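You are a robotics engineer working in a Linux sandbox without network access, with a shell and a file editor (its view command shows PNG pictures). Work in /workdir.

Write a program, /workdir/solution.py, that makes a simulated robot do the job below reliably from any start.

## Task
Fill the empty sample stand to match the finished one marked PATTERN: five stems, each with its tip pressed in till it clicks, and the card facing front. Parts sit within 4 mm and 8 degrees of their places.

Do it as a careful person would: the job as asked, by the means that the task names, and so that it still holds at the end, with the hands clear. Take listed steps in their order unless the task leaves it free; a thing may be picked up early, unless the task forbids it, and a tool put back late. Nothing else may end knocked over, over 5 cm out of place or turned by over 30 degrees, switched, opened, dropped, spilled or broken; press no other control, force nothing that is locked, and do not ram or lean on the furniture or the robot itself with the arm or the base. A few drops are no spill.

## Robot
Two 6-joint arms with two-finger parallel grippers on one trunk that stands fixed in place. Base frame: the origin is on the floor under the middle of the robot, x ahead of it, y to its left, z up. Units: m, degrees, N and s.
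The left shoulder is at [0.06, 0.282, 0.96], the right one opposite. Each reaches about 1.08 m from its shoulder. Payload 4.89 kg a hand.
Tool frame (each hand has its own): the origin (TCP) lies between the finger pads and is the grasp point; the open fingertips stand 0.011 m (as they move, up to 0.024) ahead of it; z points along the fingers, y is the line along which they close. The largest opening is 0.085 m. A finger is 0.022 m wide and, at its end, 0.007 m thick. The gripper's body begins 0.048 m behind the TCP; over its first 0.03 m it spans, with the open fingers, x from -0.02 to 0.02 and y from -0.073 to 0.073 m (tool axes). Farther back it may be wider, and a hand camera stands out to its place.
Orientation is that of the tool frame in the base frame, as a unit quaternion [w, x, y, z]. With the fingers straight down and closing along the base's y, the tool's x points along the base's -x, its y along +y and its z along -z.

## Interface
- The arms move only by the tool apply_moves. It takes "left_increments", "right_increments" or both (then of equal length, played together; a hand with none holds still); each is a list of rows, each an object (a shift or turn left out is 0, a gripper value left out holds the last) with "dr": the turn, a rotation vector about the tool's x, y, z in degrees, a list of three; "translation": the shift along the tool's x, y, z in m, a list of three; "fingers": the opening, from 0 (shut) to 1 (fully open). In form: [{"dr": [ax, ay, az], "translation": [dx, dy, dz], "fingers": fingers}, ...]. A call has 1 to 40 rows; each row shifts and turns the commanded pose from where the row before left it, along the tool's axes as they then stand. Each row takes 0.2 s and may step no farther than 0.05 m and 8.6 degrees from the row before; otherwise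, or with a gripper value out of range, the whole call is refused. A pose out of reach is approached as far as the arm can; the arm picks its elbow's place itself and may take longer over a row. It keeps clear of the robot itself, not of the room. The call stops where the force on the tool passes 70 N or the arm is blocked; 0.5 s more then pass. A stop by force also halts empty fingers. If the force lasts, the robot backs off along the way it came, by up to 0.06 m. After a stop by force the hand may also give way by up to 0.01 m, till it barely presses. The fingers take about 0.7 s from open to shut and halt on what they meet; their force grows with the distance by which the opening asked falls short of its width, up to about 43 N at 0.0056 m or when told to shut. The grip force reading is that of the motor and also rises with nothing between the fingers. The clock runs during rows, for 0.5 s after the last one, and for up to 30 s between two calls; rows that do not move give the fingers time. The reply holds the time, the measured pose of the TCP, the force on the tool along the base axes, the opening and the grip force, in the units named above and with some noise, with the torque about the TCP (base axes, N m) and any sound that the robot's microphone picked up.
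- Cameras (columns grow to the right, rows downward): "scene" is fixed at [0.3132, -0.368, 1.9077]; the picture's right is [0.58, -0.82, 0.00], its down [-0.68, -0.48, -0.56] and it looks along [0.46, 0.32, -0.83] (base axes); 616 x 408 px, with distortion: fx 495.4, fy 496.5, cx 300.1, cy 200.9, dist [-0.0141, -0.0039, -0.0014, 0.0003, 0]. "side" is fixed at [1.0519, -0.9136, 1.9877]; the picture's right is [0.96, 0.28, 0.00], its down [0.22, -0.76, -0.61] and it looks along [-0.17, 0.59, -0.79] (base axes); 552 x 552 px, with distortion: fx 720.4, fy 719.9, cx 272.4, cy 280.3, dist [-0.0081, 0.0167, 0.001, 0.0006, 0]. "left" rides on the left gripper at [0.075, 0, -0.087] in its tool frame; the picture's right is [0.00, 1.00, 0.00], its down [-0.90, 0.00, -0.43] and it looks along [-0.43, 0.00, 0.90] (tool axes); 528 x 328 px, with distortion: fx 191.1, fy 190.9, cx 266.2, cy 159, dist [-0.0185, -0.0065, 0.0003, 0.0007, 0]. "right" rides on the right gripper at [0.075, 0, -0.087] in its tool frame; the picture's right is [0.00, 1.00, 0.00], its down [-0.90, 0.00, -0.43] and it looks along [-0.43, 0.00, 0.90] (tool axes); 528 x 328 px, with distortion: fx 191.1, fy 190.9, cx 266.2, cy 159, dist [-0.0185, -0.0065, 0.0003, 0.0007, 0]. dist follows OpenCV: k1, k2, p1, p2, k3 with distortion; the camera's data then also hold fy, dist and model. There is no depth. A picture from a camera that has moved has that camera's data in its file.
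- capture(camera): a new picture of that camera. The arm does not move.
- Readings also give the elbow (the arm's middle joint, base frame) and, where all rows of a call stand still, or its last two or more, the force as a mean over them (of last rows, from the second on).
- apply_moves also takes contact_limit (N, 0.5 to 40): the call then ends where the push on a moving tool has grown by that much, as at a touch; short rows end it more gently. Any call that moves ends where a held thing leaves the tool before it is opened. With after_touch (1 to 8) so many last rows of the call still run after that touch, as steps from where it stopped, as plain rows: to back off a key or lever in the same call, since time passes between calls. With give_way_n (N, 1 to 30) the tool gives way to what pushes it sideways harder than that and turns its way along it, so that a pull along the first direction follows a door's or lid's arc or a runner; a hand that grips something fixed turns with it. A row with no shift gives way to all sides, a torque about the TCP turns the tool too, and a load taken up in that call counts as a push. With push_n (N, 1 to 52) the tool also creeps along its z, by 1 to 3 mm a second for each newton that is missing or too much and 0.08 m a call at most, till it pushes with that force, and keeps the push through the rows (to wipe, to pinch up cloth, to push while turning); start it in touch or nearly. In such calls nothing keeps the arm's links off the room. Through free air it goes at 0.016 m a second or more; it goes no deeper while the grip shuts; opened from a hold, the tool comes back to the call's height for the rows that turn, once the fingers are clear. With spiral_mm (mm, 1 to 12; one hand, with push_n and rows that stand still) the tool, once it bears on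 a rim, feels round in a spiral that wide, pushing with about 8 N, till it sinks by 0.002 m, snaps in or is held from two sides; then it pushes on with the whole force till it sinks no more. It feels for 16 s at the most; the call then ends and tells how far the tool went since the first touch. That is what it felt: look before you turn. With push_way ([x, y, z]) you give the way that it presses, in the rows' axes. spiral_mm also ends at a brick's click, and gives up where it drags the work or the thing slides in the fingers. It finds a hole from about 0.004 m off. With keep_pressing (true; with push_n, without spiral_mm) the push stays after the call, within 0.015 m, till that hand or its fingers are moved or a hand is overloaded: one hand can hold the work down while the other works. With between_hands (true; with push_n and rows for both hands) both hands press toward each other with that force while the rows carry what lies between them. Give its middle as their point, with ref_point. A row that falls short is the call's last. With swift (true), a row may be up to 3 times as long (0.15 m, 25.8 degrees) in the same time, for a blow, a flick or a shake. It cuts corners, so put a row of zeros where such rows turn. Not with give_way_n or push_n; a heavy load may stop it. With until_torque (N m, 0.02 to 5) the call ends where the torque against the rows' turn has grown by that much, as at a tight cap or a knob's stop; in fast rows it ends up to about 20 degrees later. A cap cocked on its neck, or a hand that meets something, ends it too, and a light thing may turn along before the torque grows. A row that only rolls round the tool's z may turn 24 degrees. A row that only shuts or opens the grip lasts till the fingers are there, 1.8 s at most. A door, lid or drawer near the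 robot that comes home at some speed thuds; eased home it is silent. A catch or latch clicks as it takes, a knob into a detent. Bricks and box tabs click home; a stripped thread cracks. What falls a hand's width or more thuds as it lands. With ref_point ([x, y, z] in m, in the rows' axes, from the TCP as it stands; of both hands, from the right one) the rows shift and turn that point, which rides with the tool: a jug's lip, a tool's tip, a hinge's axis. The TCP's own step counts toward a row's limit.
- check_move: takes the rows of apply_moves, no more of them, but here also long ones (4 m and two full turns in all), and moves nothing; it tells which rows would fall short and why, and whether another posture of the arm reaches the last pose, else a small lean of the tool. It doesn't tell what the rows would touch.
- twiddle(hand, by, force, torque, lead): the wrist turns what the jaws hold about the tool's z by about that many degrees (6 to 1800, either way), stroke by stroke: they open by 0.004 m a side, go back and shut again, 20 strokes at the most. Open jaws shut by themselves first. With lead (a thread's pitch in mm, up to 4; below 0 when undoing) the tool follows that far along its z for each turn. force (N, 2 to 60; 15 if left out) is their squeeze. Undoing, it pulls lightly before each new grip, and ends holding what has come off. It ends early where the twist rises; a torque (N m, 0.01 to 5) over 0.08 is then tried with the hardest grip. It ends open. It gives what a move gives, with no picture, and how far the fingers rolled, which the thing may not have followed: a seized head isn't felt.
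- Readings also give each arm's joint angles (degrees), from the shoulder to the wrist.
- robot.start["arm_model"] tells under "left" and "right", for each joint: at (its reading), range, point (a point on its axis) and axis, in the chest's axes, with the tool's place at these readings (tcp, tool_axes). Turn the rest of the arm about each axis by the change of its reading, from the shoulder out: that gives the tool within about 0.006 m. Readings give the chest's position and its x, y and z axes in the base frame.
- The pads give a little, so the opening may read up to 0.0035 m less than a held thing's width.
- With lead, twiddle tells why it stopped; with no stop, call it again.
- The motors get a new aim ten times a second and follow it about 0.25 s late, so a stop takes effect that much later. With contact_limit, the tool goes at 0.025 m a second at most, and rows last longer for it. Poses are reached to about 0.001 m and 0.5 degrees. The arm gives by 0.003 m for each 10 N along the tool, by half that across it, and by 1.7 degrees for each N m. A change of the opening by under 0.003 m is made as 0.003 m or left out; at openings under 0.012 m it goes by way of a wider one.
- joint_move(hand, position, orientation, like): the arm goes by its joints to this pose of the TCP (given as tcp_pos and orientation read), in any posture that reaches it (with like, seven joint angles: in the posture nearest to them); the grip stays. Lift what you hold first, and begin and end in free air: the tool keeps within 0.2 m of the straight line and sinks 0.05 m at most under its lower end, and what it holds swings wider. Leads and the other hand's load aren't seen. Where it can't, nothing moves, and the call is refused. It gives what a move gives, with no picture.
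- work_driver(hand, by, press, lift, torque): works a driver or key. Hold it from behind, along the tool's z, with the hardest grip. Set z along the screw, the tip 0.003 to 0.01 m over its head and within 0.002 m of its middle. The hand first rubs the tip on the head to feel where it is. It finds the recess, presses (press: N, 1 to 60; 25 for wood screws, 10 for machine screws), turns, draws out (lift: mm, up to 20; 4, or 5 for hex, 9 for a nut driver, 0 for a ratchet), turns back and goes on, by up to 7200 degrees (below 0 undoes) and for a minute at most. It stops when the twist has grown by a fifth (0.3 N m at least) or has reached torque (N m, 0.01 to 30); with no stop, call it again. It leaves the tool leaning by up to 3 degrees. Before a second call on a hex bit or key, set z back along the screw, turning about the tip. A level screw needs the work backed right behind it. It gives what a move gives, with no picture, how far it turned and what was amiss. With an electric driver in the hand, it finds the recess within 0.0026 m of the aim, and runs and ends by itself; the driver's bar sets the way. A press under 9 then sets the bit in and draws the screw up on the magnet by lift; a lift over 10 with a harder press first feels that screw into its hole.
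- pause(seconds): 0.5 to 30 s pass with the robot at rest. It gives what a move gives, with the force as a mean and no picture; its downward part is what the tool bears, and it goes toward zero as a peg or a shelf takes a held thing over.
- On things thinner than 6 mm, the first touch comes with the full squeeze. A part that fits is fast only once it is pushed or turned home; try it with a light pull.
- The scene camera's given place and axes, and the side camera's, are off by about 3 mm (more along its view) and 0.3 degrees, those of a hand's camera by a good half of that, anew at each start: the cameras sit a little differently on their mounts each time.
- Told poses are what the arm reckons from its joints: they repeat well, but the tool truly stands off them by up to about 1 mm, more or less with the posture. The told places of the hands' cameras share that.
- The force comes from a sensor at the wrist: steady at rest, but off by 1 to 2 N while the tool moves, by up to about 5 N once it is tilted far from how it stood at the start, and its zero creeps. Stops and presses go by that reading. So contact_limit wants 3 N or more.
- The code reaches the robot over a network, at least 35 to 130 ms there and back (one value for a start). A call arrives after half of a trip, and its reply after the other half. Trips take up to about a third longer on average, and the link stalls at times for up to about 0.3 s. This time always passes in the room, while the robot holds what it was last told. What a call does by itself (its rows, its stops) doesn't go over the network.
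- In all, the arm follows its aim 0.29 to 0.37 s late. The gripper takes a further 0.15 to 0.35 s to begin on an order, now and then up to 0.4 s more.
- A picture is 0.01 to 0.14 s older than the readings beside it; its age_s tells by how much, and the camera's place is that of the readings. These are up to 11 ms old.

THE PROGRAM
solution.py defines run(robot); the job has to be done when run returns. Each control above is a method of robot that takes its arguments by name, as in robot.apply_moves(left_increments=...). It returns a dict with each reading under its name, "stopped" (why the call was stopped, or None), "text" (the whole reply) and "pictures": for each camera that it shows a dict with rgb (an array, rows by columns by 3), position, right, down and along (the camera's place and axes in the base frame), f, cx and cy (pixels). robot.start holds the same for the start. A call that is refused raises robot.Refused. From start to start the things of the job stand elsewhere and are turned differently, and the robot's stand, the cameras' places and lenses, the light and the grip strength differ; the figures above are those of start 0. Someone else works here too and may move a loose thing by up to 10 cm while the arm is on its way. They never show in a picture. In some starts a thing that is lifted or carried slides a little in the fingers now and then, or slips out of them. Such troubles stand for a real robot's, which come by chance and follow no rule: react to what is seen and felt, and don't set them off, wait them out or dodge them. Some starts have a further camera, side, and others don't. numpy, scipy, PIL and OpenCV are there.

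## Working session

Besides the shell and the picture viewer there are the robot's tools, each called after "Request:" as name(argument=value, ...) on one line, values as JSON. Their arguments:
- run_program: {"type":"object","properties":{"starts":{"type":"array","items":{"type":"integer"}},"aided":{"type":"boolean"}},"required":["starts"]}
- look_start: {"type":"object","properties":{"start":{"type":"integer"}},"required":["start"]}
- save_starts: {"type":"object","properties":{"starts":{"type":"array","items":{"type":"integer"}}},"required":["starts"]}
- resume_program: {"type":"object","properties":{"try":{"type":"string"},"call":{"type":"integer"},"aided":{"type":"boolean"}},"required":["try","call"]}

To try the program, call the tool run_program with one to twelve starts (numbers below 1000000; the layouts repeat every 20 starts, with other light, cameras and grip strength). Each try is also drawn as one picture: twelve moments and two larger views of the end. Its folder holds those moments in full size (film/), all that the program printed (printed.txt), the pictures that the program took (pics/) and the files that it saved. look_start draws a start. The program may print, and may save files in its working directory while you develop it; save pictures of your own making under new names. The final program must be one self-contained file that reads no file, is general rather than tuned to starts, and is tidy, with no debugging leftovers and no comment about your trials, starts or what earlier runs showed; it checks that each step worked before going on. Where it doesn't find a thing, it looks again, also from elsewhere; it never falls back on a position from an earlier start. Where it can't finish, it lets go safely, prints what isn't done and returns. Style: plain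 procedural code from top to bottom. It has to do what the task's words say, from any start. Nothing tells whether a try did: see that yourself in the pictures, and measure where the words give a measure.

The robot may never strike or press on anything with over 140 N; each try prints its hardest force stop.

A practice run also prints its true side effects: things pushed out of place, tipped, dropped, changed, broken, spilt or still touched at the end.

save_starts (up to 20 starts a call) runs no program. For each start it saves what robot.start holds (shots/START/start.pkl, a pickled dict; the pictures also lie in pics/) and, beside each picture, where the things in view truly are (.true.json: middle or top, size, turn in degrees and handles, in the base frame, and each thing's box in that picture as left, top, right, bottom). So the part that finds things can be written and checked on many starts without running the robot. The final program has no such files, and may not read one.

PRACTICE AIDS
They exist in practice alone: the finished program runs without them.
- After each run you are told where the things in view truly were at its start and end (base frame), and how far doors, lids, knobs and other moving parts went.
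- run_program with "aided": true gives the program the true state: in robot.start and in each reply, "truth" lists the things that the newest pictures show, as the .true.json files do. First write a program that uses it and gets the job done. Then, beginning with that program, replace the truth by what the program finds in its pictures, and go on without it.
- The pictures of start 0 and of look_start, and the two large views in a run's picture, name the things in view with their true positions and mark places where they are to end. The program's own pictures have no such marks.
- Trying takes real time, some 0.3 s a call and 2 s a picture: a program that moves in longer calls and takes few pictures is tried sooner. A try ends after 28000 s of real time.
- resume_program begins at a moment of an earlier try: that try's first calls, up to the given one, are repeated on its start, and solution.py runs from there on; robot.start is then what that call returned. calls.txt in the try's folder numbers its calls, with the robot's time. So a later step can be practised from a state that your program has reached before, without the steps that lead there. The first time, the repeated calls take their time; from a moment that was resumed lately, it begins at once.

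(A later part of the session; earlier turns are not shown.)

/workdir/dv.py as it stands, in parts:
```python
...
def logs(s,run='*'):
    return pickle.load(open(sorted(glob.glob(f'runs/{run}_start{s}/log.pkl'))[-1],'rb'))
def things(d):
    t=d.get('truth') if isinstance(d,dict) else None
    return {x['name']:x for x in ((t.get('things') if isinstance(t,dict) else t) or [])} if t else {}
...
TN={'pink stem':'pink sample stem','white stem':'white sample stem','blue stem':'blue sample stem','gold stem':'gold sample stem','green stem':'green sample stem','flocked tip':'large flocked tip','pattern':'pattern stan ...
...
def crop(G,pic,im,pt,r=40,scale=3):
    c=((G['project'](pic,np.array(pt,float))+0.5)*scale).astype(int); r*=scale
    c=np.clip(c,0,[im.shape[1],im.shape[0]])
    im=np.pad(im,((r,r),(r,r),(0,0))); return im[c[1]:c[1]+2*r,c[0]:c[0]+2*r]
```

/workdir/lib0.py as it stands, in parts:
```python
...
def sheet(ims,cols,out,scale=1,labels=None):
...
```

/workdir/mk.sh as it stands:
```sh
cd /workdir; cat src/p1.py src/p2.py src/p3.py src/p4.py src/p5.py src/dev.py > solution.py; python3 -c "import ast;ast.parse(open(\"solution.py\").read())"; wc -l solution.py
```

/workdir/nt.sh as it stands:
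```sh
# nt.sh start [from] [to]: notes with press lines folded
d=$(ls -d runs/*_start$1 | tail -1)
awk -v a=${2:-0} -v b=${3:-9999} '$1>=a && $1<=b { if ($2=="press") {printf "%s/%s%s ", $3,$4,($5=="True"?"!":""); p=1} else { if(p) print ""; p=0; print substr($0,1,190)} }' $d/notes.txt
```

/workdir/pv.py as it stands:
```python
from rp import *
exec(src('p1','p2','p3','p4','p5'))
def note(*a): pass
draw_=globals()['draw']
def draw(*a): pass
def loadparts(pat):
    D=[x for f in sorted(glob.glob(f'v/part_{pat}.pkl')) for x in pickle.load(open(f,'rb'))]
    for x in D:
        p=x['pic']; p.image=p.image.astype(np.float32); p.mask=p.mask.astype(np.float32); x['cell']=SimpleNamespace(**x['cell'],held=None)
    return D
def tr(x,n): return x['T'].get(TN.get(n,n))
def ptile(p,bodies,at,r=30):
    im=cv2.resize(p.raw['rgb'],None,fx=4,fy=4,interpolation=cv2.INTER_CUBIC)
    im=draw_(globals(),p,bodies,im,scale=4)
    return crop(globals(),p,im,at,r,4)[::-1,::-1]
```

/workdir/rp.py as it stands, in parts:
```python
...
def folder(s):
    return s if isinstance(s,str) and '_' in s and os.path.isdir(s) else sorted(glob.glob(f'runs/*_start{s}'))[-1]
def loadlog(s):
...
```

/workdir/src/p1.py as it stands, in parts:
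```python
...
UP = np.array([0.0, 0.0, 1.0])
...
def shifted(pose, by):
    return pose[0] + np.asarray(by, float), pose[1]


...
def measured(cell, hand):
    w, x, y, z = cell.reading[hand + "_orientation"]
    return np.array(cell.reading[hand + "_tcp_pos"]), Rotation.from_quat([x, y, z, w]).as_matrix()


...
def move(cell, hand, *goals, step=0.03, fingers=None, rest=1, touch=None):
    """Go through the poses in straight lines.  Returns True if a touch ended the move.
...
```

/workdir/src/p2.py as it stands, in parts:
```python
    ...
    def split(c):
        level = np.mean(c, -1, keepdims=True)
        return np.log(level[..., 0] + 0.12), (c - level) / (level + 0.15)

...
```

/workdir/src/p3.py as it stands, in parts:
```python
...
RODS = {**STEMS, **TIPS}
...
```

View /workdir/v/a.png

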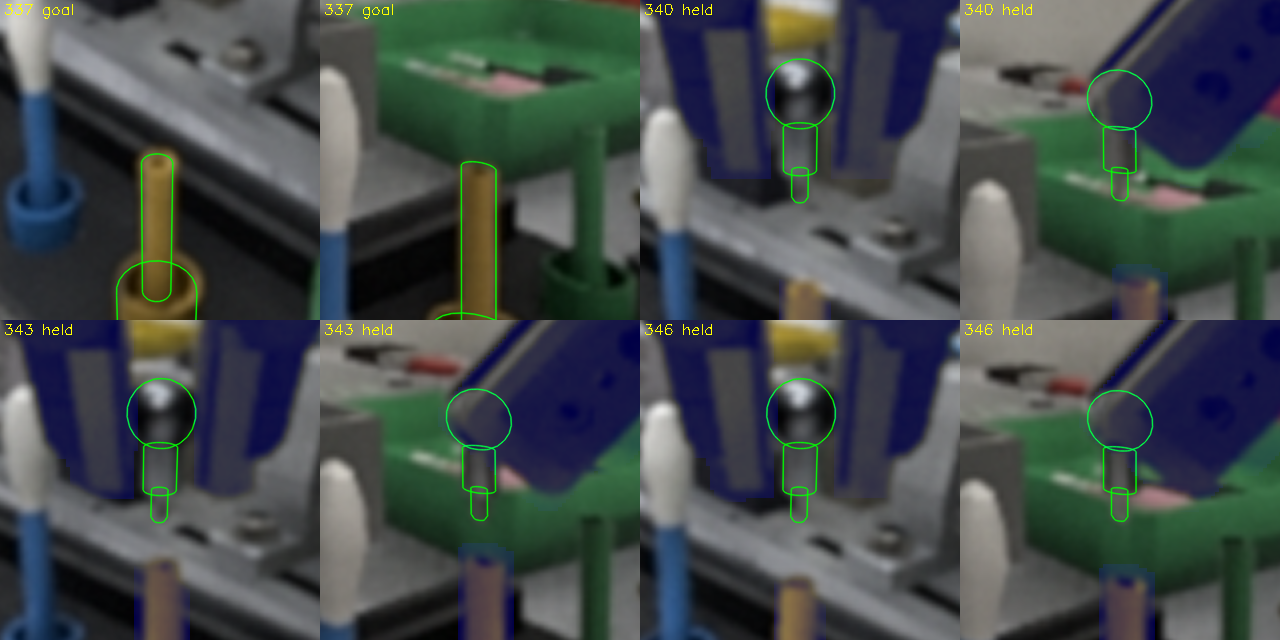

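```bash
cd /workdir; cat > w0.py <<'E'

def run(robot):
    cell = SimpleNamespace(robot=robot, reading=robot.start, aim={}, held=None, clicked=False)
    h="left"; cell.aim[h]=measured(cell,h); home=cell.aim[h]
    def rep(tag):
        t=cell.reading.get('truth'); T={x['name']:x for x in (t.get('things') if isinstance(t,dict) else t)}
        a,b=T['green sample stem'],T['empty sample stand']
        print(tag,cell.reading['time_s'],np.round((measured(cell,h)[0]-home[0])*1000,1),cell.reading['left_ft_force'],a['centre'],a['tilt'],b['centre'],b['yaw'],str(cell.reading['stopped'])[:150])
    rep('start')
    for off in ([0,0,0],[0.002,0,0],[-0.002,0.001,0],[0,-0.003,0]):
        move(cell,h,shifted(home,off))
        move(cell,h,shifted(cell.aim[h],-0.02*UP),step=0.002,touch=3.5); rep('touch')
        cell.reading=robot.apply_moves(left_increments=[{}]*2,push_n=5,spiral_mm=4,push_way=(-UP@cell.aim[h][1]).tolist()); rep('spiral')
        if off==[0,0,0]: print(cell.reading['text'][:400])
        cell.aim[h]=measured(cell,h)
        move(cell,h,shifted(cell.aim[h],(home[0][2]-cell.aim[h][0][2])*UP),step=0.005)
E
cat src/p1.py w0.py > solution.py
```

```text
(no output)
```

Request:
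resume_program(try="026_start149", call=204, aided=true)

```text
start 149: the program ran to its end; ended at 417 s after 16 calls; force stops 0; side effects: stem green is still touched; picture: runs/027_start149/film.png
truly, at the start (base frame, m): empty sample stand middle [0.763, -0.012, 0.765], turned -83.0 degrees; header card middle [0.806, -0.28, 0.808], turned -90.0 degrees; pink sample stem middle [0.666, 0.195, 0.784], turned -79.0 degrees; white sample stem middle [0.639, 0.331, 0.784], turned -79.0 degrees; blue sample stem middle [0.675, 0.149, 0.784], turned -79.0 degrees; gold sample stem middle [0.648, 0.285, 0.784], turned -79.0 degrees; green sample stem middle [0.657, 0.24, 0.784], turned -79.0 degrees; mascara brush middle [0.655, 0.011, 0.754], turned 132.0 degrees; silicone tip middle [0.694, -0.44, 0.756], turned 35.0 degrees; large flocked tip middle [0.668, -0.385, 0.755], turned -144.0 degrees; steel ball tip middle [0.731, -0.28, 0.771], turned -90.0 degrees; lip brush middle [0.653, -0.317, 0.754], turned -146.0 degrees; tip board middle [0.766, -0.28, 0.765], turned -90.0 degrees; stem board middle [0.657, 0.24, 0.756], turned -79.0 degrees; pattern stand middle [0.787, 0.283, 0.803], turned -95.0 degrees; finished wand middle [0.947, -0.297, 0.763], turned 96.0 degrees
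truly, at the end (base frame, m): empty sample stand middle [0.762, -0.008, 0.765], turned -83.0 degrees; header card middle [0.806, -0.28, 0.808], turned -90.0 degrees; pink sample stem middle [0.738, 0.074, 0.785], turned -116.0 degrees; white sample stem middle [0.743, 0.032, 0.785], turned -85.0 degrees; blue sample stem middle [0.749, -0.01, 0.785], turned -87.0 degrees; gold sample stem middle [0.754, -0.052, 0.785], turned -85.0 degrees; green sample stem middle [0.759, -0.094, 0.798], turned -84.0 degrees; mascara brush middle [0.655, 0.011, 0.754], turned 132.0 degrees; silicone tip middle [0.694, -0.44, 0.756], turned 35.0 degrees; large flocked tip middle [0.668, -0.385, 0.755], turned -144.0 degrees; steel ball tip middle [0.731, -0.28, 0.771], turned -90.0 degrees; lip brush middle [0.653, -0.317, 0.754], turned -146.0 degrees; tip board middle [0.766, -0.28, 0.765], turned -90.0 degrees; finished wand middle [0.947, -0.231, 0.763], turned 88.0 degrees; finished wand middle [0.947, -0.264, 0.763], turned 92.0 degrees; finished wand middle [0.947, -0.297, 0.763], turned 96.0 degrees
truly, parts that move: right press trigger slides from 0 (shut) to 3 (open) mm: -0 at the start, -0 to -0 on the way, -0 at the end; staking pin slides from 0 (shut) to 6 (open) mm: -0 at the start, -0 to -0 on the way, -0 at the end
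start 380.6 [0. 0. 0.] [0.5, 0.0, 1.3] [0.759, -0.093, 0.799] 1 [0.762, -0.009, 0.765] -83.0 None
touch 383.5 [-0.2 -0.6 -4.2] [0.6, -0.4, 1.2] [0.759, -0.094, 0.795] 1 [0.762, -0.009, 0.765] -83.0 stopped in row 5 (left hand): the force on the tool changed by as much as was asked; the commanded pose now lies on the row's line, as far along as th
spiral 386.6 [ -1.3  -0.7 -14. ] [0.9, 1.3, 1.6] [0.759, -0.094, 0.785] 1 [0.762, -0.008, 0.765] -83.0 stopped in row 2 (left hand): it sank and bears again, or is held from two sides; the commanded pose is now the measured one
time_s: 386.6
left_tcp_pos: [0.7438, -0.0922, 0.8171]
left_orientation: [0.316, 0.067, 0.946, -0.019]
left_ft_force: [0.9, 1.3, 1.6]
left_mean force: [0.24, 0.51, 3.75]
left_wrist_torque: [-0.1, 0.25, -0.1]
left_opening: 0.0065
left_gripper_force: 41.6
left_joint angles: [31.9, 53.5, 0.0, 77.8, 165.6, 104.3, 19.2]
left_elbow: [0.346, 0.234, 1.213]
right_tcp_pos: [0.8095, -0.1993, 0.8965]
right_ori
touch 390.9 [ 2.2 -0.2 -2.8] [0.7, 0.1, 1.7] [0.761, -0.093, 0.796] 2 [0.762, -0.008, 0.765] -83.0 stopped in row 5 (left hand): the force on the tool changed by as much as was asked; the commanded pose now lies on the row's line, as far along as th
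spiral 395.5 [  0.9  -0.9 -13.8] [1.1, 0.5, 2.5] [0.76, -0.094, 0.785] 2 [0.763, -0.008, 0.765] -83.0 stopped in row 2 (left hand): it sank and bears again, or is held from two sides; the commanded pose is now the measured one
touch 399.6 [-1.8  1.  -3.1] [0.7, 0.5, 1.6] [0.758, -0.092, 0.796] 2 [0.763, -0.008, 0.765] -83.0 stopped in row 5 (left hand): the force on the tool changed by as much as was asked; the commanded pose now lies on the row's line, as far along as th
spiral 405.7 [  0.2   1.  -13.8] [0.9, 0.3, 2.1] [0.759, -0.092, 0.785] 2 [0.762, -0.007, 0.765] -83.0 stopped in row 2 (left hand): it sank and bears again, or is held from two sides; the commanded pose is now the measured one
touch 409.9 [ 0.3 -3.1 -2.7] [0.8, -0.3, 2.1] [0.76, -0.096, 0.796] 2 [0.762, -0.007, 0.765] -83.0 stopped in row 5 (left hand): the force on the tool changed by as much as was asked; the commanded pose now lies on the row's line, as far along as th
spiral 415.8 [  0.   -0.8 -14. ] [0.7, 0.4, 2.0] [0.759, -0.094, 0.785] 1 [0.762, -0.008, 0.765] -83.0 stopped in row 2 (left hand): it sank and bears again, or is held from two sides; the commanded pose is now the measured one
```

```bash
cd /workdir; for s in 149 139 143; do sh nt.sh $s | grep -A22 'sight card' | grep -e held -e peck -e lower -e 'goal card' | cut -d' ' -f2- | sed 's/peck//;s/lower True//' | paste -s -d' ' | cut -c1-640; done; python3 - <<'E'
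from rp import *
for s in (149,139,143):
    L=logs(s,'026'); N=[l.split() for l in open(folder(s)+'/notes.txt')]; i0=[int(w[0]) for w in N if w[1:3]==['goal','card']][0]
    for w in N:
        if w[1]=='lower' and i0<int(w[0])<i0+40:
            T=things(L[int(w[0])][2]); c,b=T['header card'],T['empty sample stand']; a=np.radians(b['yaw']+90); d=np.array(c['centre'])-b['centre']
            print(s,w[-1],np.round([1000*(d[0]*np.cos(a)+d[1]*np.sin(a))-22,1000*(-d[0]*np.sin(a)+d[1]*np.cos(a)),c['centre'][2]*1000-813],1),c['yaw']-b['yaw'],c['tilt'])
E
sh nt.sh 149 222 246 | cut -c1-170;  sh nt.sh 149 355 366 | cut -c1-120; sh nt.sh 133 284 313 | grep -v spot | cut -c1-150;  sh nt.sh 137 30 45 | grep sil | cut -c1-150; sh nt.sh 137 430 472 | grep -v spot| cut -c1-150
```

```text
goal card 0.666 0.901 [-0.236 -2.4 -1.6] [0.004 0.047 -0.052] [1.5 2.0 -0.684] held card 1.3 0 0.813 [-0.780 2.4 -1.7] [0.685 0.214 -0.020] held card 1.3 0 0.816 [-0.814 2.4 -1.7] [0.626 0.218 -0.004]  [0.000 0.000]  10.3  [1.6 -0.400]  12.9  [-1.6 -0.400]  10.9  [0.000 1.2]  0.844
goal card 0.748 0.919 [-0.177 -0.004 -0.581] [-0.210 0.077 0.039] [1.5 -0.200 -0.174] held card 1.3 0 0.923 [-0.643 0.612 -5.5] [0.475 0.324 0.177] held card 1.3 0 0.900 [-0.623 0.387 -4.7] [-0.352 0.326 0.174] held card 1.3 0 0.855 [-0.604 0.417 -4.7] [-0.316 0.301 0.177]  [0.000 0.000]  12.5  [1.6 -0.400]  12.5  [-1.6 -0.400]  1.5
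284 HEARD thud
284 SETBACK the steel ball tip slipped out of the fingers
302 standing [[pin None 0.461] [whi None 0.414] [blu None 0.435] [gol None 0.351] [gre None 0.402] [lip 3 0.028] [mas None 0.506] [sil None 0.690] [fl
304 loose steel ball tip 0.468 [0.602 -0.299 0.750] None [[steel ball tip 0.509]]
304 settle steel ball tip [[0.462 0.496] [0.453 0.481]]
306 settle steel ball tip [[0.525 0.390] [0.394 0.279]]
306 sight steel ball tip 0.390 [0.390 -1.5 0.000]
309 pick steel ball tip right True -0.939
311 width 0.000
312 SETBACK the fingers missed the steel ball tip
32 loose mascara brush 0.713 [0.725 0.086 0.750] None [[lip brush 0.049] [mascara brush 0.747] [silicone tip 0.040]]
35 loose lip brush 0.567 [0.697 -0.228 0.750] None [[lip brush 0.601] [silicone tip 0.104]]
37 loose silicone tip 0.499 [0.798 -0.360 0.750] None [[silicone tip 0.235]]
433 standing [[pin None 0.495] [whi None 0.433] [blu None 0.532] [gol None 0.368] [gre None 0.394] [lip None 0.616] [mas None 0.510] [sil None 0.109] 
435 loose silicone tip 0.461 [0.799 -0.361 0.750] None [[silicone tip 0.240]]
435 settle silicone tip [[0.610 0.606] [0.609 0.622]]
437 settle silicone tip [[0.896 0.281] [0.751 0.430]]
437 sight silicone tip 0.281 [-1.1 1.2 0.000]
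440 pick silicone tip right True -0.641
442 width 0.000
443 SETBACK the fingers missed the silicone tip
461 standing [[pin None 0.478] [whi None 0.401] [blu None 0.539] [gol None 0.388] [gre None 0.384] [lip None 0.634] [mas None 0.502] [sil None 0.108] 
463 loose silicone tip 0.291 [0.787 -0.355 0.750] None [[silicone tip 0.309]]
463 settle silicone tip [[0.928 0.814] [0.788 0.604]]
465 settle silicone tip [[0.673 0.430] [0.618 0.365]]
465 sight silicone tip 0.430 [-0.177 -2.9 0.000]
468 pick silicone tip right True -0.733
470 width 0.000
471 SETBACK the fingers missed the silicone tipawk: fatal: cannot open file `runs/027_start149/notes.txt' for reading: No such file or directory
Traceback (most recent call last):
  File "<stdin>", line 3, in <module>
FileNotFoundError: [Errno 2] No such file or directory: 'runs/027_start149/notes.txt'
awk: fatal: cannot open file `runs/027_start149/notes.txt' for reading: No such file or directory
awk: fatal: cannot open file `runs/027_start149/notes.txt' for reading: No such file or directory
```

```bash
cd /workdir; sed -i 's#d=$(ls -d runs/\*_start$1 | tail -1)#d=$(dirname $(ls runs/*_start$1/notes.txt | tail -1))#' nt.sh; sed -i "s#sorted(glob.glob(f'runs/\*_start{s}'))\[-1\]#os.path.dirname(sorted(glob.glob(f'runs/*_start{s}/notes.txt'))[-1])#" rp.py
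cat > pk.py <<'E'
# crops of captures round a thing's true place: pk.py start:call:name ...
from pv import *
ims=[];tags=[];C={}
for a in sys.argv[1:]:
    s,i,n=a.split(':'); i=int(i); L=C.setdefault(s,None) or loadlog(s); C[s]=L
    T={}
    for j in range(i+1): T.update(things(L[j][2]))
    n=next(k for k in [*RODS,'card'] if k.startswith(n)); t=T.get(TN.get(n,n)) or next(things(r)[TN.get(n,n)] for _,_,r in L[i:] if TN.get(n,n) in things(r))
    raw=list(L[i][2]['pictures'].values())[0]; p=SimpleNamespace(raw=raw,eye=np.array(raw['position']),axes=np.array([raw['right'],raw['down'],raw['along']]))
    im=cv2.resize(raw['rgb'],None,fx=3,fy=3,interpolation=cv2.INTER_CUBIC); im=np.uint8(255*(im/255)**0.8)
    ims.append(crop(globals(),p,im,t['centre'],52,3)[::-1,::-1]); tags.append('%s:%d'%(s,i))
sheet(ims,4,'v/a.png',1,tags)
E
for s in 130 138 121 128; do echo $s; sh nt.sh $s | grep -e 'loose' -e 'settle' -e 'sight' | grep -e 'loose mas' -e 'settle mas' -e 'sight mas' -e 'loose lip' -e 'settle lip' -e 'sight lip' | sed 's/ brush//g' | cut -c1-120 | head -9; done; sh nt.sh 149 240 246 | cut -c1-170; sh nt.sh 149 355 366 | cut -c1-120
```

```text
130
31 loose mascara 0.578 [0.778 -0.122 0.750] None [[lip 0.010] [mascara 0.133] [silicone tip 0.012]]
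33 loose lip 0.495 [0.769 -0.197 0.750] None [[lip 0.221] [mascara 0.011] [silicone tip 0.031]]
38 loose lip 0.301 [0.546 0.107 0.750] None [[lip 0.120] [mascara 0.073]]
41 loose lip 0.250 [0.547 -0.476 0.750] None [[lip 0.269] [mascara 0.077]]
41 settle lip [[0.438 0.290] [0.399 0.320]]
43 loose mascara 0.194 [0.698 -0.101 0.769] stand [[mascara 0.254]]
43 settle mascara [[0.212 0.247] [0.194 0.268]]
249 settle lip [[0.469 0.151] [0.453 0.159]]
249 sight lip 0.151 [-1.3 6.8 0.000]
138
33 loose lip 0.665 [0.763 -0.086 0.750] None [[lip 0.762] [mascara 0.055]]
33 settle lip [[1.1 0.772] [0.959 0.372]]
35 loose mascara 0.215 [0.942 -0.338 0.750] None [[mascara 0.122]]
37 loose mascara 0.181 [0.828 -0.151 0.769] stand [[mascara 0.249]]
37 settle mascara [[0.158 0.236] [0.166 0.242]]
271 settle lip [[1.1 0.796] [1.1 0.425]]
271 sight lip 0.796 [-0.403 -0.358 0.000]
121
31 loose lip 0.669 [0.813 -0.126 0.750] None [[lip 0.630] [mascara 0.030] [silicone tip 0.093]]
31 settle lip [[0.968 0.826] [0.837 0.380]]
35 loose mascara 0.278 [0.887 -0.068 0.769] stand [[mascara 0.258]]
35 settle mascara [[0.283 0.268] [0.248 0.336]]
297 settle lip [[1.0 0.648] [0.930 0.338]]
297 sight lip 0.648 [-1.2 0.900 0.000]
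373 settle mascara [[0.552 0.018] [0.492 0.063]]
373 sight mascara 0.018 [9.9 8.5 0.000]
393 loose mascara 0.506 [0.945 -0.347 0.750] None [[mascara 0.481]]
128
31 loose mascara 0.489 [0.743 -0.297 0.750] None [[lip 0.008] [mascara 0.329]]
31 settle mascara [[0.852 0.753] [0.740 0.699]]
34 loose lip 0.244 [0.647 0.316 0.750] None [[lip 0.093]]
37 loose lip 0.163 [0.880 -0.173 0.750] None [[lip 0.173]]
40 loose lip 0.128 [0.740 0.257 0.762] stem board [[lip 0.119]]
78 loose lip 0.133 [0.741 0.229 0.762] stem board [[lip 0.105]]
221 settle mascara [[0.880 0.697] [0.970 0.717]]
221 sight mascara 0.717 [-22.9 36.4 0.000]
235 settle mascara [[0.973 0.816] [0.868 0.780]]
241 spot pattern [0.802 0.282 -5.0] 2.0 0.851
241 spot stand [0.761 -0.009 6.7] 0.569 0.835
241 spot tip board [0.764 -0.280 -0.035] 0.849 0.416
241 spot stem board [0.657 0.240 10.9] 0.892 0.776
241 standing [[pin None 0.484] [whi None 0.510] [blu None 0.543] [gol None 0.454] [gre None 0.200] [lip 4 0.040] [mas None 0.041] [sil None 0.099] [flo 0 0.139] [ste 2 0.
243 loose green stem 0.515 [0.772 -0.099 0.769] stand [[green stem 0.376]]
243 settle green stem [[0.302 0.387] [0.263 0.114]]
245 settle green stem [[0.250 0.216] [0.328 0.089]]
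245 sight green stem 0.089 [47.3 -4.7 0.000]
245 SETBACK the green stem is no longer where it was
359 settle flocked tip [[0.430 0.404] [0.475 0.390]]
359 sight flocked tip 0.390 [-2.1 -22.6 0.000]
362 pick flocked tip left True -0.478
364 width 0.000
365 SETBACK the fingers missed the flocked tip
```

```bash
cd /workdir; ls; sh mk.sh; wc -l src/*; cat src/p1.py src/p2.py
```

```text
a2.py
a3.py
base0.py
dump.py
dv.py
e1.py
e2.py
e3.py
e4.py
e5.py
e6.py
est.py
ev.py
exp0.py
fit0.py
grab.py
grab2.py
hv.py
lib0.py
lying.pkl
mk.sh
nt.sh
pics
pk.py
pv.py
rp.py
runs
shots
solution.py
src
src_old1
src_old2
src_old3
start0
t1.py
t10.py
t11.py
t12.py
t13.py
t14.py
t15.py
t16.py
t17.py
t17b.py
t18.py
t19.py
t2.py
t20.py
t21.py
t22.py
t23.py
t24.py
t3.py
t4.py
t5.py
t6.py
t7.py
t8.py
t9.py
tb.py
v
w0.py
1596 solution.py
   19 src/c1.py
   22 src/c2.py
   49 src/dev.py
  297 src/p1.py
  208 src/p2.py
  347 src/p3.py
  182 src/p4.py
  513 src/p5.py
 1637 total
"""Fill the empty sample stand to match the one marked PATTERN.

Lengths are in metres and angles in degrees.  A pose is (position, rotation matrix) in the base
frame; a "spot" is (x, y, yaw) of a thing that stands flat on the bench, with its own x pointing
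away from the robot.
"""
import functools
import itertools
from types import SimpleNamespace

import cv2
import numpy as np
from scipy.optimize import linear_sum_assignment
from scipy.spatial import cKDTree
from scipy.spatial.transform import Rotation

# ---------------------------------------------------------------- geometry

UP = np.array([0.0, 0.0, 1.0])
FINGERS_DOWN = np.diag([-1.0, 1.0, -1.0])
BENCH = 0.75
SKYLINE = 0.875


class Setback(Exception):
    """A step did not work out; the job goes on after a fresh look."""


def unit(v):
    return np.asarray(v, float) / max(np.linalg.norm(v), 1e-12)


def turn(axis, degrees=1.0):
    return Rotation.from_rotvec(np.asarray(axis, float) * degrees, degrees=True).as_matrix()


def heading(degrees):
    return np.array([np.cos(np.radians(degrees)), np.sin(np.radians(degrees)), 0.0])


def bearing(v):
    return np.degrees(np.arctan2(v[1], v[0]))


def wrap(degrees):
    return (degrees + 180.0) % 360.0 - 180.0


def swing(a, b):
    """Rotation vector of the shortest turn from direction a to direction b."""
    cross = np.cross(unit(a), unit(b))
    return unit(cross) * np.degrees(np.arctan2(np.linalg.norm(cross), unit(a) @ unit(b)))


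def tool(azimuth, tilt, roll=0.0):
    """Fingers down, leaning to point along the azimuth; the camera is on the rear side."""
    return turn(UP, azimuth) @ turn([1, 0, 0], roll) @ turn([0, 1, 0], -tilt) @ FINGERS_DOWN


def on_bench(spot):
    return np.array([spot[0], spot[1], BENCH]), turn(UP, spot[2])


def carry(pose, points):
    return np.asarray(points, float) @ pose[1].T + pose[0]


def local(pose, points):
    return (np.asarray(points, float) - pose[0]) @ pose[1]


def compose(outer, inner):
    return carry(outer, inner[0]), outer[1] @ inner[1]


def inverse(pose):
    return -pose[0] @ pose[1], pose[1].T


def shifted(pose, by):
    return pose[0] + np.asarray(by, float), pose[1]


def grid(*axes):
    return np.array(list(itertools.product(*axes)), float)


def span(reach, step):
    return np.arange(-round(reach / step), round(reach / step) + 1) * step


def block(x, y, z):
    """Corners of a box given in mm."""
    return grid(x, y, z) / 1000


def lathe(*profile, at=(0, 0)):
    """Points of a convex round body from (height, radius) pairs in mm."""
    return np.array([[at[0] + r * np.cos(a), at[1] + r * np.sin(a), h] for h, r in profile
                     for a in np.arange(24) * np.pi / 12]) / 1000


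# ---------------------------------------------------------------- reach and clearance

SIDE = {"left": 1, "right": -1}
OTHER = {"left": "right", "right": "left"}
SHOULDER = {hand: np.array([0.06, side * 0.42, 0.96]) for hand, side in SIDE.items()}
JOINT_LOW = np.array([-165, -90, 14, -60, 20, -170])
JOINT_HIGH = np.array([165, 105, 160, 268, 160, 170])
FULL_OPENING = 0.085
EMPTY = 0.0008


def posture(hand, pose):
    """Joint angles and the centres of the wrist's housings, or None if out of reach."""
    side, (position, axes) = SIDE[hand], pose
    wrist = position - 0.242 * axes[:, 2]
    away = wrist - SHOULDER[hand]
    if np.hypot(*away[:2]) < 0.2:
        return None
    pan = bearing(away) + side * np.degrees(np.arcsin(0.134 / np.hypot(*away[:2])))
    ahead, across = heading(pan), heading(pan + 90)
    link = unit(np.cross(axes[:, 2], across))
    out, high = (away - 0.1 * link) @ ahead, (away - 0.1 * link)[2]
    bend = (out ** 2 + high ** 2 - 0.425 ** 2 - 0.392 ** 2) / (2 * 0.425 * 0.392)
    if abs(bend) >= 1:
        return None
    elbow = np.arccos(bend)
    lift = np.arctan2(out, high) - np.arctan2(0.392 * np.sin(elbow), 0.425 + 0.392 * bend)
    level = np.cross(across, link)
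    joints = np.degrees([
        -side * np.radians(pan), lift, elbow, lift + elbow - np.arctan2(-link[2], link @ ahead),
        np.pi / 2 + np.arctan2(side * np.cross(level, axes[:, 2]) @ link, level @ axes[:, 2]),
        np.arctan2(side * np.cross(link, axes[:, 0]) @ axes[:, 2], -link @ axes[:, 0])])
    if (joints < JOINT_LOW).any() or (joints > JOINT_HIGH).any():
        return None
    housing = wrist - 0.1 * link
    return joints, np.array([wrist, housing, housing + side * 0.134 * across])


def within_reach(hand, pose):
    """The pose, drawn in toward the shoulder as far as it takes to reach it."""
    inward = unit((SHOULDER[hand] - pose[0]) * [1, 1, 0])
    nearer = (shifted(pose, back * inward) for back in np.arange(0, 0.25, 0.005))
    return next((trial for trial in nearer if posture(hand, trial)), pose)


def finger_end(opening):
    """How far the fingertips stand ahead of the TCP."""
    return np.sqrt(0.0571 ** 2 - (opening / 2 - 0.0052) ** 2) - 0.0329


def hand_sections(opening):
    """The gripper as lofts of (z, x from, x to, half width) in mm."""
    end, half = finger_end(opening) * 1000, opening * 500
    return [[(end, -11, 11, half + 8), (end - 5, -11, 11, half + 13), (end - 22, -11, 11, half + 15),
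             (end - 25, -17, 17, half + 22), (end - 44, -19, 19, half + 34),
             (-65, -20, 20, 66 + 0.3 * half), (-80, -36, 36, 60), (-95, -39, 39, 42),
             (-200, -42, 42, 42)],
            [(-79, -58, -30, 26), (-121, -58, -30, 26)],
            [(-79, 40, 104, 15), (-113, 40, 104, 15)]]


@functools.lru_cache(None)
def hand_points(opening):
    """Points on the gripper's surface, in the tool frame."""
    points = []
    for loft in hand_sections(opening):
        for a, b in zip(loft, loft[1:]):
            for z, x0, x1, y in np.linspace(a, b, int((a[0] - b[0]) / 10) + 2):
                xs = np.linspace(x0, x1, int((x1 - x0) / 9) + 2)
                ys = np.linspace(-y, y, int(y / 4.5) + 2)
                points += [block(xs, (-y, y), [z]), block((x0, x1), ys, [z])]
    return np.vstack(points)


def prism(spot, x, y, height):
    """An obstacle on the bench: a box given in mm in the frame of a spot."""
    centre = carry(on_bench(spot), [sum(x) / 2000, sum(y) / 2000, 0])
    return [centre[0], centre[1], *heading(spot[2])[:2], (x[1] - x[0]) / 2000, (y[1] - y[0]) / 2000,
            BENCH + height / 1000]


def distance(points, prisms):
    """Distance from each point to the nearest obstacle; negative inside one."""
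    x, y, cos, sin, half_x, half_y, top = np.array(prisms).T
    dx, dy = points[:, :1] - x, points[:, 1:2] - y
    gaps = np.array([abs(dx * cos + dy * sin) - half_x, abs(dy * cos - dx * sin) - half_y,
                     points[:, 2:] - top])
    return (np.linalg.norm(np.maximum(gaps, 0), axis=0) + np.minimum(gaps.max(0), 0)).min(1)


def clearance(hand, pose, shape, prisms):
    """Least gap between the hand and the obstacles; -1 if the pose is out of reach."""
    arm = posture(hand, pose)
    if arm is None or posture(hand, shifted(pose, 0.03 * UP)) is None:
        return -1.0
    points = carry(pose, shape)
    return min(distance(points, prisms).min(), points[shape[:, 2] < -0.04, 2].min() - BENCH,
               distance(arm[1], prisms).min() - 0.07, arm[1][:, 2].min() - BENCH - 0.07)


# ---------------------------------------------------------------- motion

def measured(cell, hand):
    w, x, y, z = cell.reading[hand + "_orientation"]
    return np.array(cell.reading[hand + "_tcp_pos"]), Rotation.from_quat([x, y, z, w]).as_matrix()


def opening(cell, hand):
    return float(np.clip(cell.reading[hand + "_opening"], 0, FULL_OPENING))


def load(cell, hand):
    return cell.reading[hand + "_ft_force"][2]


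def lean_and_azimuth(axes):
    lean = swing(-UP, axes[:, 2])
    return lean, bearing((turn(lean, -1) @ axes @ FINGERS_DOWN)[:, 0])


def poses_between(hand, start, goal, step):
    """A straight path on which the wrist rolls the way that keeps it inside its range."""
    (lean0, azimuth0), (lean1, azimuth1) = lean_and_azimuth(start[1]), lean_and_azimuth(goal[1])
    twist = wrap(azimuth1 - azimuth0)
    first, last = posture(hand, start), posture(hand, goal)
    if first and last:
        change = last[0] - first[0]
        twist += 360 * round((SIDE[hand] * (change[5] - change[0]) - twist) / 360)
    count = int(np.ceil(max(np.linalg.norm(goal[0] - start[0]) / step - 1e-3,
                            (np.linalg.norm(lean1 - lean0) + abs(twist)) / 8 - 1e-3, 1)))
    return [(start[0] + (goal[0] - start[0]) * t,
             turn(lean0 + (lean1 - lean0) * t) @ tool(azimuth0 + twist * t, 0))
            for t in np.arange(1, count + 1) / count]


def move(cell, hand, *goals, step=0.03, fingers=None, rest=1, touch=None):
    """Go through the poses in straight lines.  Returns True if a touch ended the move.

    The robot takes rows to 0.1 mm and 0.01 degrees, so the commanded pose is tracked with rows
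    that are rounded likewise."""
    path = [cell.aim[hand]]
    for goal in goals:
        path += poses_between(hand, path[-1], goal, step)
    path = path[1:] + [path[-1]] * rest
    options = {"contact_limit": touch} if touch else {}
    for first in range(0, len(path), 40):
        rows = []
        for position, axes in path[first:first + 40]:
            here, facing = cell.aim[hand]
            shift = np.round((position - here) @ facing, 4)
            spin = np.round(Rotation.from_matrix(facing.T @ axes).as_rotvec(degrees=True), 2)
            cell.aim[hand] = here + facing @ shift, facing @ turn(spin)
            rows.append({"translation": shift.tolist(), "dr": spin.tolist()})
        if fingers is not None:
            rows[0]["fingers"] = min(fingers / FULL_OPENING, 1.0)
        cell.reading = cell.robot.apply_moves(**{hand + "_increments": rows}, **options)
        cell.clicked |= "snap" in str(cell.reading.get("heard"))
        stopped = cell.reading["stopped"]
        if stopped:
            cell.aim[hand] = measured(cell, hand)
        if cell.held and opening(cell, cell.held.hand) < EMPTY:
            name, cell.held = cell.held.name, None
            raise Setback(f"the {name} slipped out of the fingers")
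        if stopped and touch:
            return True
        if stopped:
            raise Setback(f"the {hand} hand's move was cut short: {stopped}")
    return False


def set_fingers(cell, hand, width):
    move(cell, hand, fingers=width)
    return opening(cell, hand)


def travel(cell, hand, goal, fingers=None):
    """Rise clear of everything on the bench, cross over, and come straight down to the goal."""
    start, shape = cell.aim[hand], hand_points(0)
    if cell.held and cell.held.hand == hand:
        shape = np.vstack([shape, carry(cell.held.grip, np.vstack(SHAPES[cell.held.name]))])
    hang = max(-(shape @ axes[2]).min() for _, axes in [start, *poses_between(hand, start, goal, 1)])
    up, over = (shifted(pose, max(SKYLINE + hang - pose[0][2], 0) * UP) for pose in (start, goal))
    path = [pose for a, b in ((start, up), (up, over), (over, goal)) for pose in poses_between(hand, a, b, 0.03)]
    move(cell, hand, *(within_reach(hand, pose) for pose in path), step=0.045, fingers=fingers)
    error = measured(cell, hand)[0] - cell.aim[hand][0]
    cell.aim[hand] = shifted(cell.aim[hand], error if np.linalg.norm(error) > 0.002 else error / 2)
    if np.linalg.norm(cell.aim[hand][0] - goal[0]) > 0.01:
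        raise Setback(f"the {hand} hand fell short of its goal")


def park(cell, hand):
    goal = np.array([0.45, SIDE[hand] * 0.5, 1.0]), tool(0, 0)
    if np.linalg.norm(cell.aim[hand][0] - goal[0]) > 0.01:
        travel(cell, hand, goal)

# ---------------------------------------------------------------- pictures

def picture(cell, hand, raw):
    """A hand camera's picture, with its hand's pose and with colours relative to the bench's."""
    place, mount = cell.mounts[hand]
    axes = np.array([raw["right"], raw["down"], raw["along"]], float)
    facing = axes.T @ mount
    pose = np.array(raw["position"], float) - facing @ place, facing
    pic = SimpleNamespace(hand=hand, raw=raw, axes=axes, pose=pose, image=raw["rgb"].astype(np.float32),
                          eye=carry(pose, place + cell.lens_shift[hand]))
    pic.mask = open_view(pic, finger_bodies(pose, opening(cell, hand)), 1)
    points = grid(np.arange(*cell.area[:2], 0.005), np.arange(*cell.area[2:], 0.005), [BENCH])
    pixels = project(pic, points[ground(cell, points) == BENCH])
    bare = pic.mask * open_view(pic, [body for name in cell.spots for body in bodies_of(cell, name, cell.spots[name])])
    colours = sample(pic.image, pixels)[sample(bare, pixels) > 0.99]
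    if len(colours) > 100:
        ranked = colours[np.argsort(colours.sum(1))]
        cell.white[hand] = ranked[int(0.55 * len(ranked)):int(0.8 * len(ranked))].mean(0)
    pic.image /= cell.white[hand]
    return pic


def take(cell, hand):
    return picture(cell, hand, cell.robot.capture(camera=hand)["pictures"][hand])


def pads(end, width, half=11, thick=8):
    return [block((-half, half), (s * width * 500, s * (width * 500 + thick)),
                  (end * 1000 - 37.5, end * 1000)) for s in (-1, 1)]


def finger_bodies(pose, width):
    """Convex bodies that cover the two fingers."""
    end, half = finger_end(width) * 1000, width * 500
    bodies = pads(end / 1000, width, 10.3)
    for s in (-1, 1):
        bodies.append(block((-11, 10), (s * (half + 7), s * (half + 15)), (end - 50, end - 12)))
        bodies.append(np.vstack([block((-17, 17), (s * (half + 4), s * (half + 23)), [end - 30]),
                                 block((-19, 14), (s * 3, s * 72), [-62])]))
    bodies.append(block((-20, 14), (-45, 45), (-62, -48)))
    return [carry(pose, body) for body in bodies]


def flatten(pic, points):
    seen = (points - pic.eye) @ pic.axes.T
    return seen[..., :2] / np.maximum(seen[..., 2:], 1e-3)


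def project(pic, points):
    x, y = np.moveaxis(np.clip(flatten(pic, points), -2.5, 2.5), -1, 0)
    k1, k2, p1, p2, k3 = pic.raw["dist"]
    r2 = x * x + y * y
    gain = 1 + np.minimum(r2, 3) * (k1 + np.minimum(r2, 3) * (k2 + np.minimum(r2, 3) * k3))
    return np.stack([pic.raw["f"] * (x * gain + 2 * p1 * x * y + p2 * (r2 + 2 * x * x)) + pic.raw["cx"],
                     pic.raw["fy"] * (y * gain + p1 * (r2 + 2 * y * y) + 2 * p2 * x * y) + pic.raw["cy"]],
                    -1) - 0.5


def sample(image, pixels):
    """Bilinear look-up; zero outside the picture."""
    flat = np.asarray(pixels, np.float32).reshape(-1, 2)
    padded = np.pad(flat, ((0, -len(flat) % 1024 + 1024), (0, 0))).reshape(-1, 1024, 2)
    values = cv2.remap(image, padded[..., 0], padded[..., 1], cv2.INTER_LINEAR)
    return values.reshape(-1, *image.shape[2:])[:len(flat)].reshape(pixels.shape[:-1] + image.shape[2:])


def open_view(pic, bodies, margin=2):
    """Mask of the pixels that the bodies don't cover."""
    mask = np.ones(pic.image.shape[:2], np.uint8)
    for body in bodies:
        if ((body - pic.eye) @ pic.axes[2]).min() > 0.005:
            cv2.fillConvexPoly(mask, cv2.convexHull(np.round(project(pic, body)).astype(np.int32)), 0)
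    size = np.ones((2 * margin + 1,) * 2, np.uint8)
    return cv2.erode(mask, size, borderValue=0).astype(np.float32)


def changes(view, empty):
    """The view with only what has come into it since the empty picture was taken."""
    gain = np.median((view.image + 0.05) / (empty.image + 0.05), axis=(0, 1))
    return SimpleNamespace(**{**vars(view), "image": view.image - gain * empty.image})


def nearness(pic, points):
    """A weight that favours the pictures taken from close by."""
    return (0.3 / np.linalg.norm(points - pic.eye, axis=-1)) ** 4


def likeness(colours, wanted, shade=0.35, tint=0.12):
    """1 where the colours are the wanted one, falling to 0; shading counts less than hue."""
    def split(c):
        level = np.mean(c, -1, keepdims=True)
        return np.log(level[..., 0] + 0.12), (c - level) / (level + 0.15)

    (level, hue), (level0, hue0) = split(colours), split(np.array(wanted))
    slack = tint + 0.25 * np.linalg.norm(hue0, axis=-1)
    return np.exp(-0.5 * ((level - level0) ** 2 / shade ** 2 + ((hue - hue0) ** 2).sum(-1) / slack ** 2))


# ---------------------------------------------------------------- fitting models to edges

def outline(pic, bodies):
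    """Points along the silhouettes of convex bodies, as weights on the bodies' stacked corners.

    Returns the two corner indices and the fraction for each point, and its normal in the picture.
    Points that another body covers are left out."""
    corners = np.vstack(bodies)
    flat = flatten(pic, corners) * pic.raw["f"]
    firsts = np.cumsum([0] + [len(body) for body in bodies])
    hulls = [a + cv2.convexHull(flat[a:b].astype(np.float32), returnPoints=False)[:, 0]
             for a, b in zip(firsts, firsts[1:])]
    found = []
    for hull in hulls:
        after = np.roll(hull, -1)
        run = np.r_[0, np.cumsum(np.linalg.norm(flat[after] - flat[hull], axis=1))]
        count = int(np.clip(run[-1] / 1.5, 8, 300))
        along = (np.arange(count) + 0.5) * run[-1] / count
        i = np.clip(np.searchsorted(run, along) - 1, 0, len(hull) - 1)
        a, b, part = hull[i], after[i], (along - run[i]) / (run[i + 1] - run[i] + 1e-12)
        at = flat[a] + (flat[b] - flat[a]) * part[:, None]
        keep = np.ones(count, bool)
        for other in hulls:
            if other is not hull:
                edge = flat[np.roll(other, -1)] - flat[other]
                out = edge[:, ::-1] * [1, -1] / (np.linalg.norm(edge, axis=1, keepdims=True) + 1e-12)
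                keep &= ((at[:, None] - flat[other]) * out).sum(-1).max(1) > 0.7
        found.append((a[keep], b[keep], part[keep]))
    a, b, part = (np.concatenate(column) for column in zip(*found))
    edge = flat[b] - flat[a]
    return a, b, part[:, None], edge[:, ::-1] * [1, -1] / (np.linalg.norm(edge, axis=1)[:, None] + 1e-12)


def edge_offsets(pic, pixels, normals, reach):
    """Distance in pixels along each normal to the strongest near edge, and its strength."""
    steps = np.arange(-reach - 1, reach + 1.01, 0.5)
    line = pixels[:, None] + steps[:, None] * normals[:, None]
    tangent = (normals[:, ::-1] * [1, -1])[:, None]
    profile = sum(sample(pic.image, line + k * tangent) for k in (-0.8, 0, 0.8)) / 3
    slope = np.linalg.norm(profile[:, 2:] - profile[:, :-2], axis=-1)
    peak = (slope[:, 1:-1] >= slope[:, 2:]) & (slope[:, 1:-1] >= slope[:, :-2])
    best = np.argmax(peak * slope[:, 1:-1] * np.exp(-0.85 * (steps[2:-2] / reach) ** 2), 1)
    rows = np.arange(len(slope))
    before, at, after = (slope[rows, best + k] for k in range(3))
    finer = 0.25 * np.clip((before - after) / np.minimum(before - 2 * at + after, -1e-6), -1, 1)
    return steps[2:-2][best] + finer, at * peak[rows, best]


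def fit(pics, model, guess, spread, reaches=(3, 2, 1.5, 1.5), contrast=0.1):
    """Adjust the numbers of model(numbers, pic) -> bodies till the outlines lie on edges.

    Returns the numbers and the share of the visible outline that has an edge under it."""
    guess, spread = np.array(guess, float), np.array(spread, float)
    numbers = guess
    for reach in reaches:
        slopes, offsets, weights = [], [], []
        for pic in pics:
            a, b, part, normals = outline(pic, model(numbers, pic))
            pixels = []
            for trial in [numbers, *(numbers + np.diag(spread) / 100)]:
                corners = np.vstack(model(trial, pic))
                pixels.append(project(pic, corners[a] * (1 - part) + corners[b] * part))
            seen = sample(pic.mask, pixels[0]) > 0.99
            offset, strength = edge_offsets(pic, pixels[0], normals, reach)
            slopes.append(100 * ((np.array(pixels[1:]) - pixels[0]) * normals).sum(-1).T[seen])
            offsets.append(offset[seen])
            weights.append(np.minimum(strength[seen] / contrast, 1) ** 2)
        slopes, offsets, weights = np.vstack(slopes), np.concatenate(offsets), np.concatenate(weights)
        if len(offsets) < 8:
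            return guess, 0.0
        step = np.zeros(len(guess))
        for scale in (reach, reach / 2, reach / 3, max(reach / 4, 0.4)):
            trust = weights / (1 + ((offsets - slopes @ step) / scale) ** 2) ** 2
            step = np.linalg.solve(slopes.T @ (slopes * trust[:, None]) + np.eye(len(guess)) / 2,
                                   slopes.T @ (trust * offsets) + (guess - numbers) / spread / 2)
        numbers = numbers + step * spread
    return numbers, float(np.mean(weights * (abs(offsets - slopes @ step) < 0.7)))


def edge_scores(pics, bodies, shifts, contrast=0.1):
    """For each shift of the bodies, how well their outlines meet edges (0 to 1)."""
    total, count = np.zeros(len(shifts)), np.zeros(len(shifts))
    corners = np.vstack(bodies)
    for pic in pics:
        a, b, part, normals = outline(pic, bodies)
        pixels = project(pic, corners[a] * (1 - part) + corners[b] * part + shifts[:, None])
        smooth = cv2.GaussianBlur(pic.image, (0, 0), 0.7)
        step = sample(smooth, pixels + 0.7 * normals) - sample(smooth, pixels - 0.7 * normals)
        seen = sample(pic.mask, pixels) > 0.99
        total += (np.tanh(np.linalg.norm(step, axis=-1) / (2 * contrast)) * seen).sum(1)
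        count += seen.sum(1)
    return total / np.maximum(count, 0.5 * count.max() + 10)


def calibrate(cell, hand, pics):
    """Find the camera's true place on the hand from the open fingers in its pictures."""
    bare = [SimpleNamespace(**{**vars(pic), "mask": open_view(pic, finger_bodies(pic.pose, FULL_OPENING)[2:], 1)})
            for pic in pics]
    shape = pads(0.0099, FULL_OPENING, 9.1)
    steps = span(0.005, 0.001)
    shifts = grid(steps, steps, 2 * steps) @ cell.mounts[hand][1]
    scores = sum(edge_scores([pic], [carry(pic.pose, pad) for pad in shape], -shifts @ pic.pose[1].T, 0.25)
                 for pic in bare)
    shift, _ = fit(bare, lambda n, pic: [carry(pic.pose, pad - n) for pad in shape],
                   shifts[scores.argmax()], [0.003] * 3, contrast=0.2)
    cell.lens_shift[hand] = cell.lens_shift[hand] + shift
    for pic in pics:
        pic.eye = pic.eye + pic.pose[1] @ shift
```

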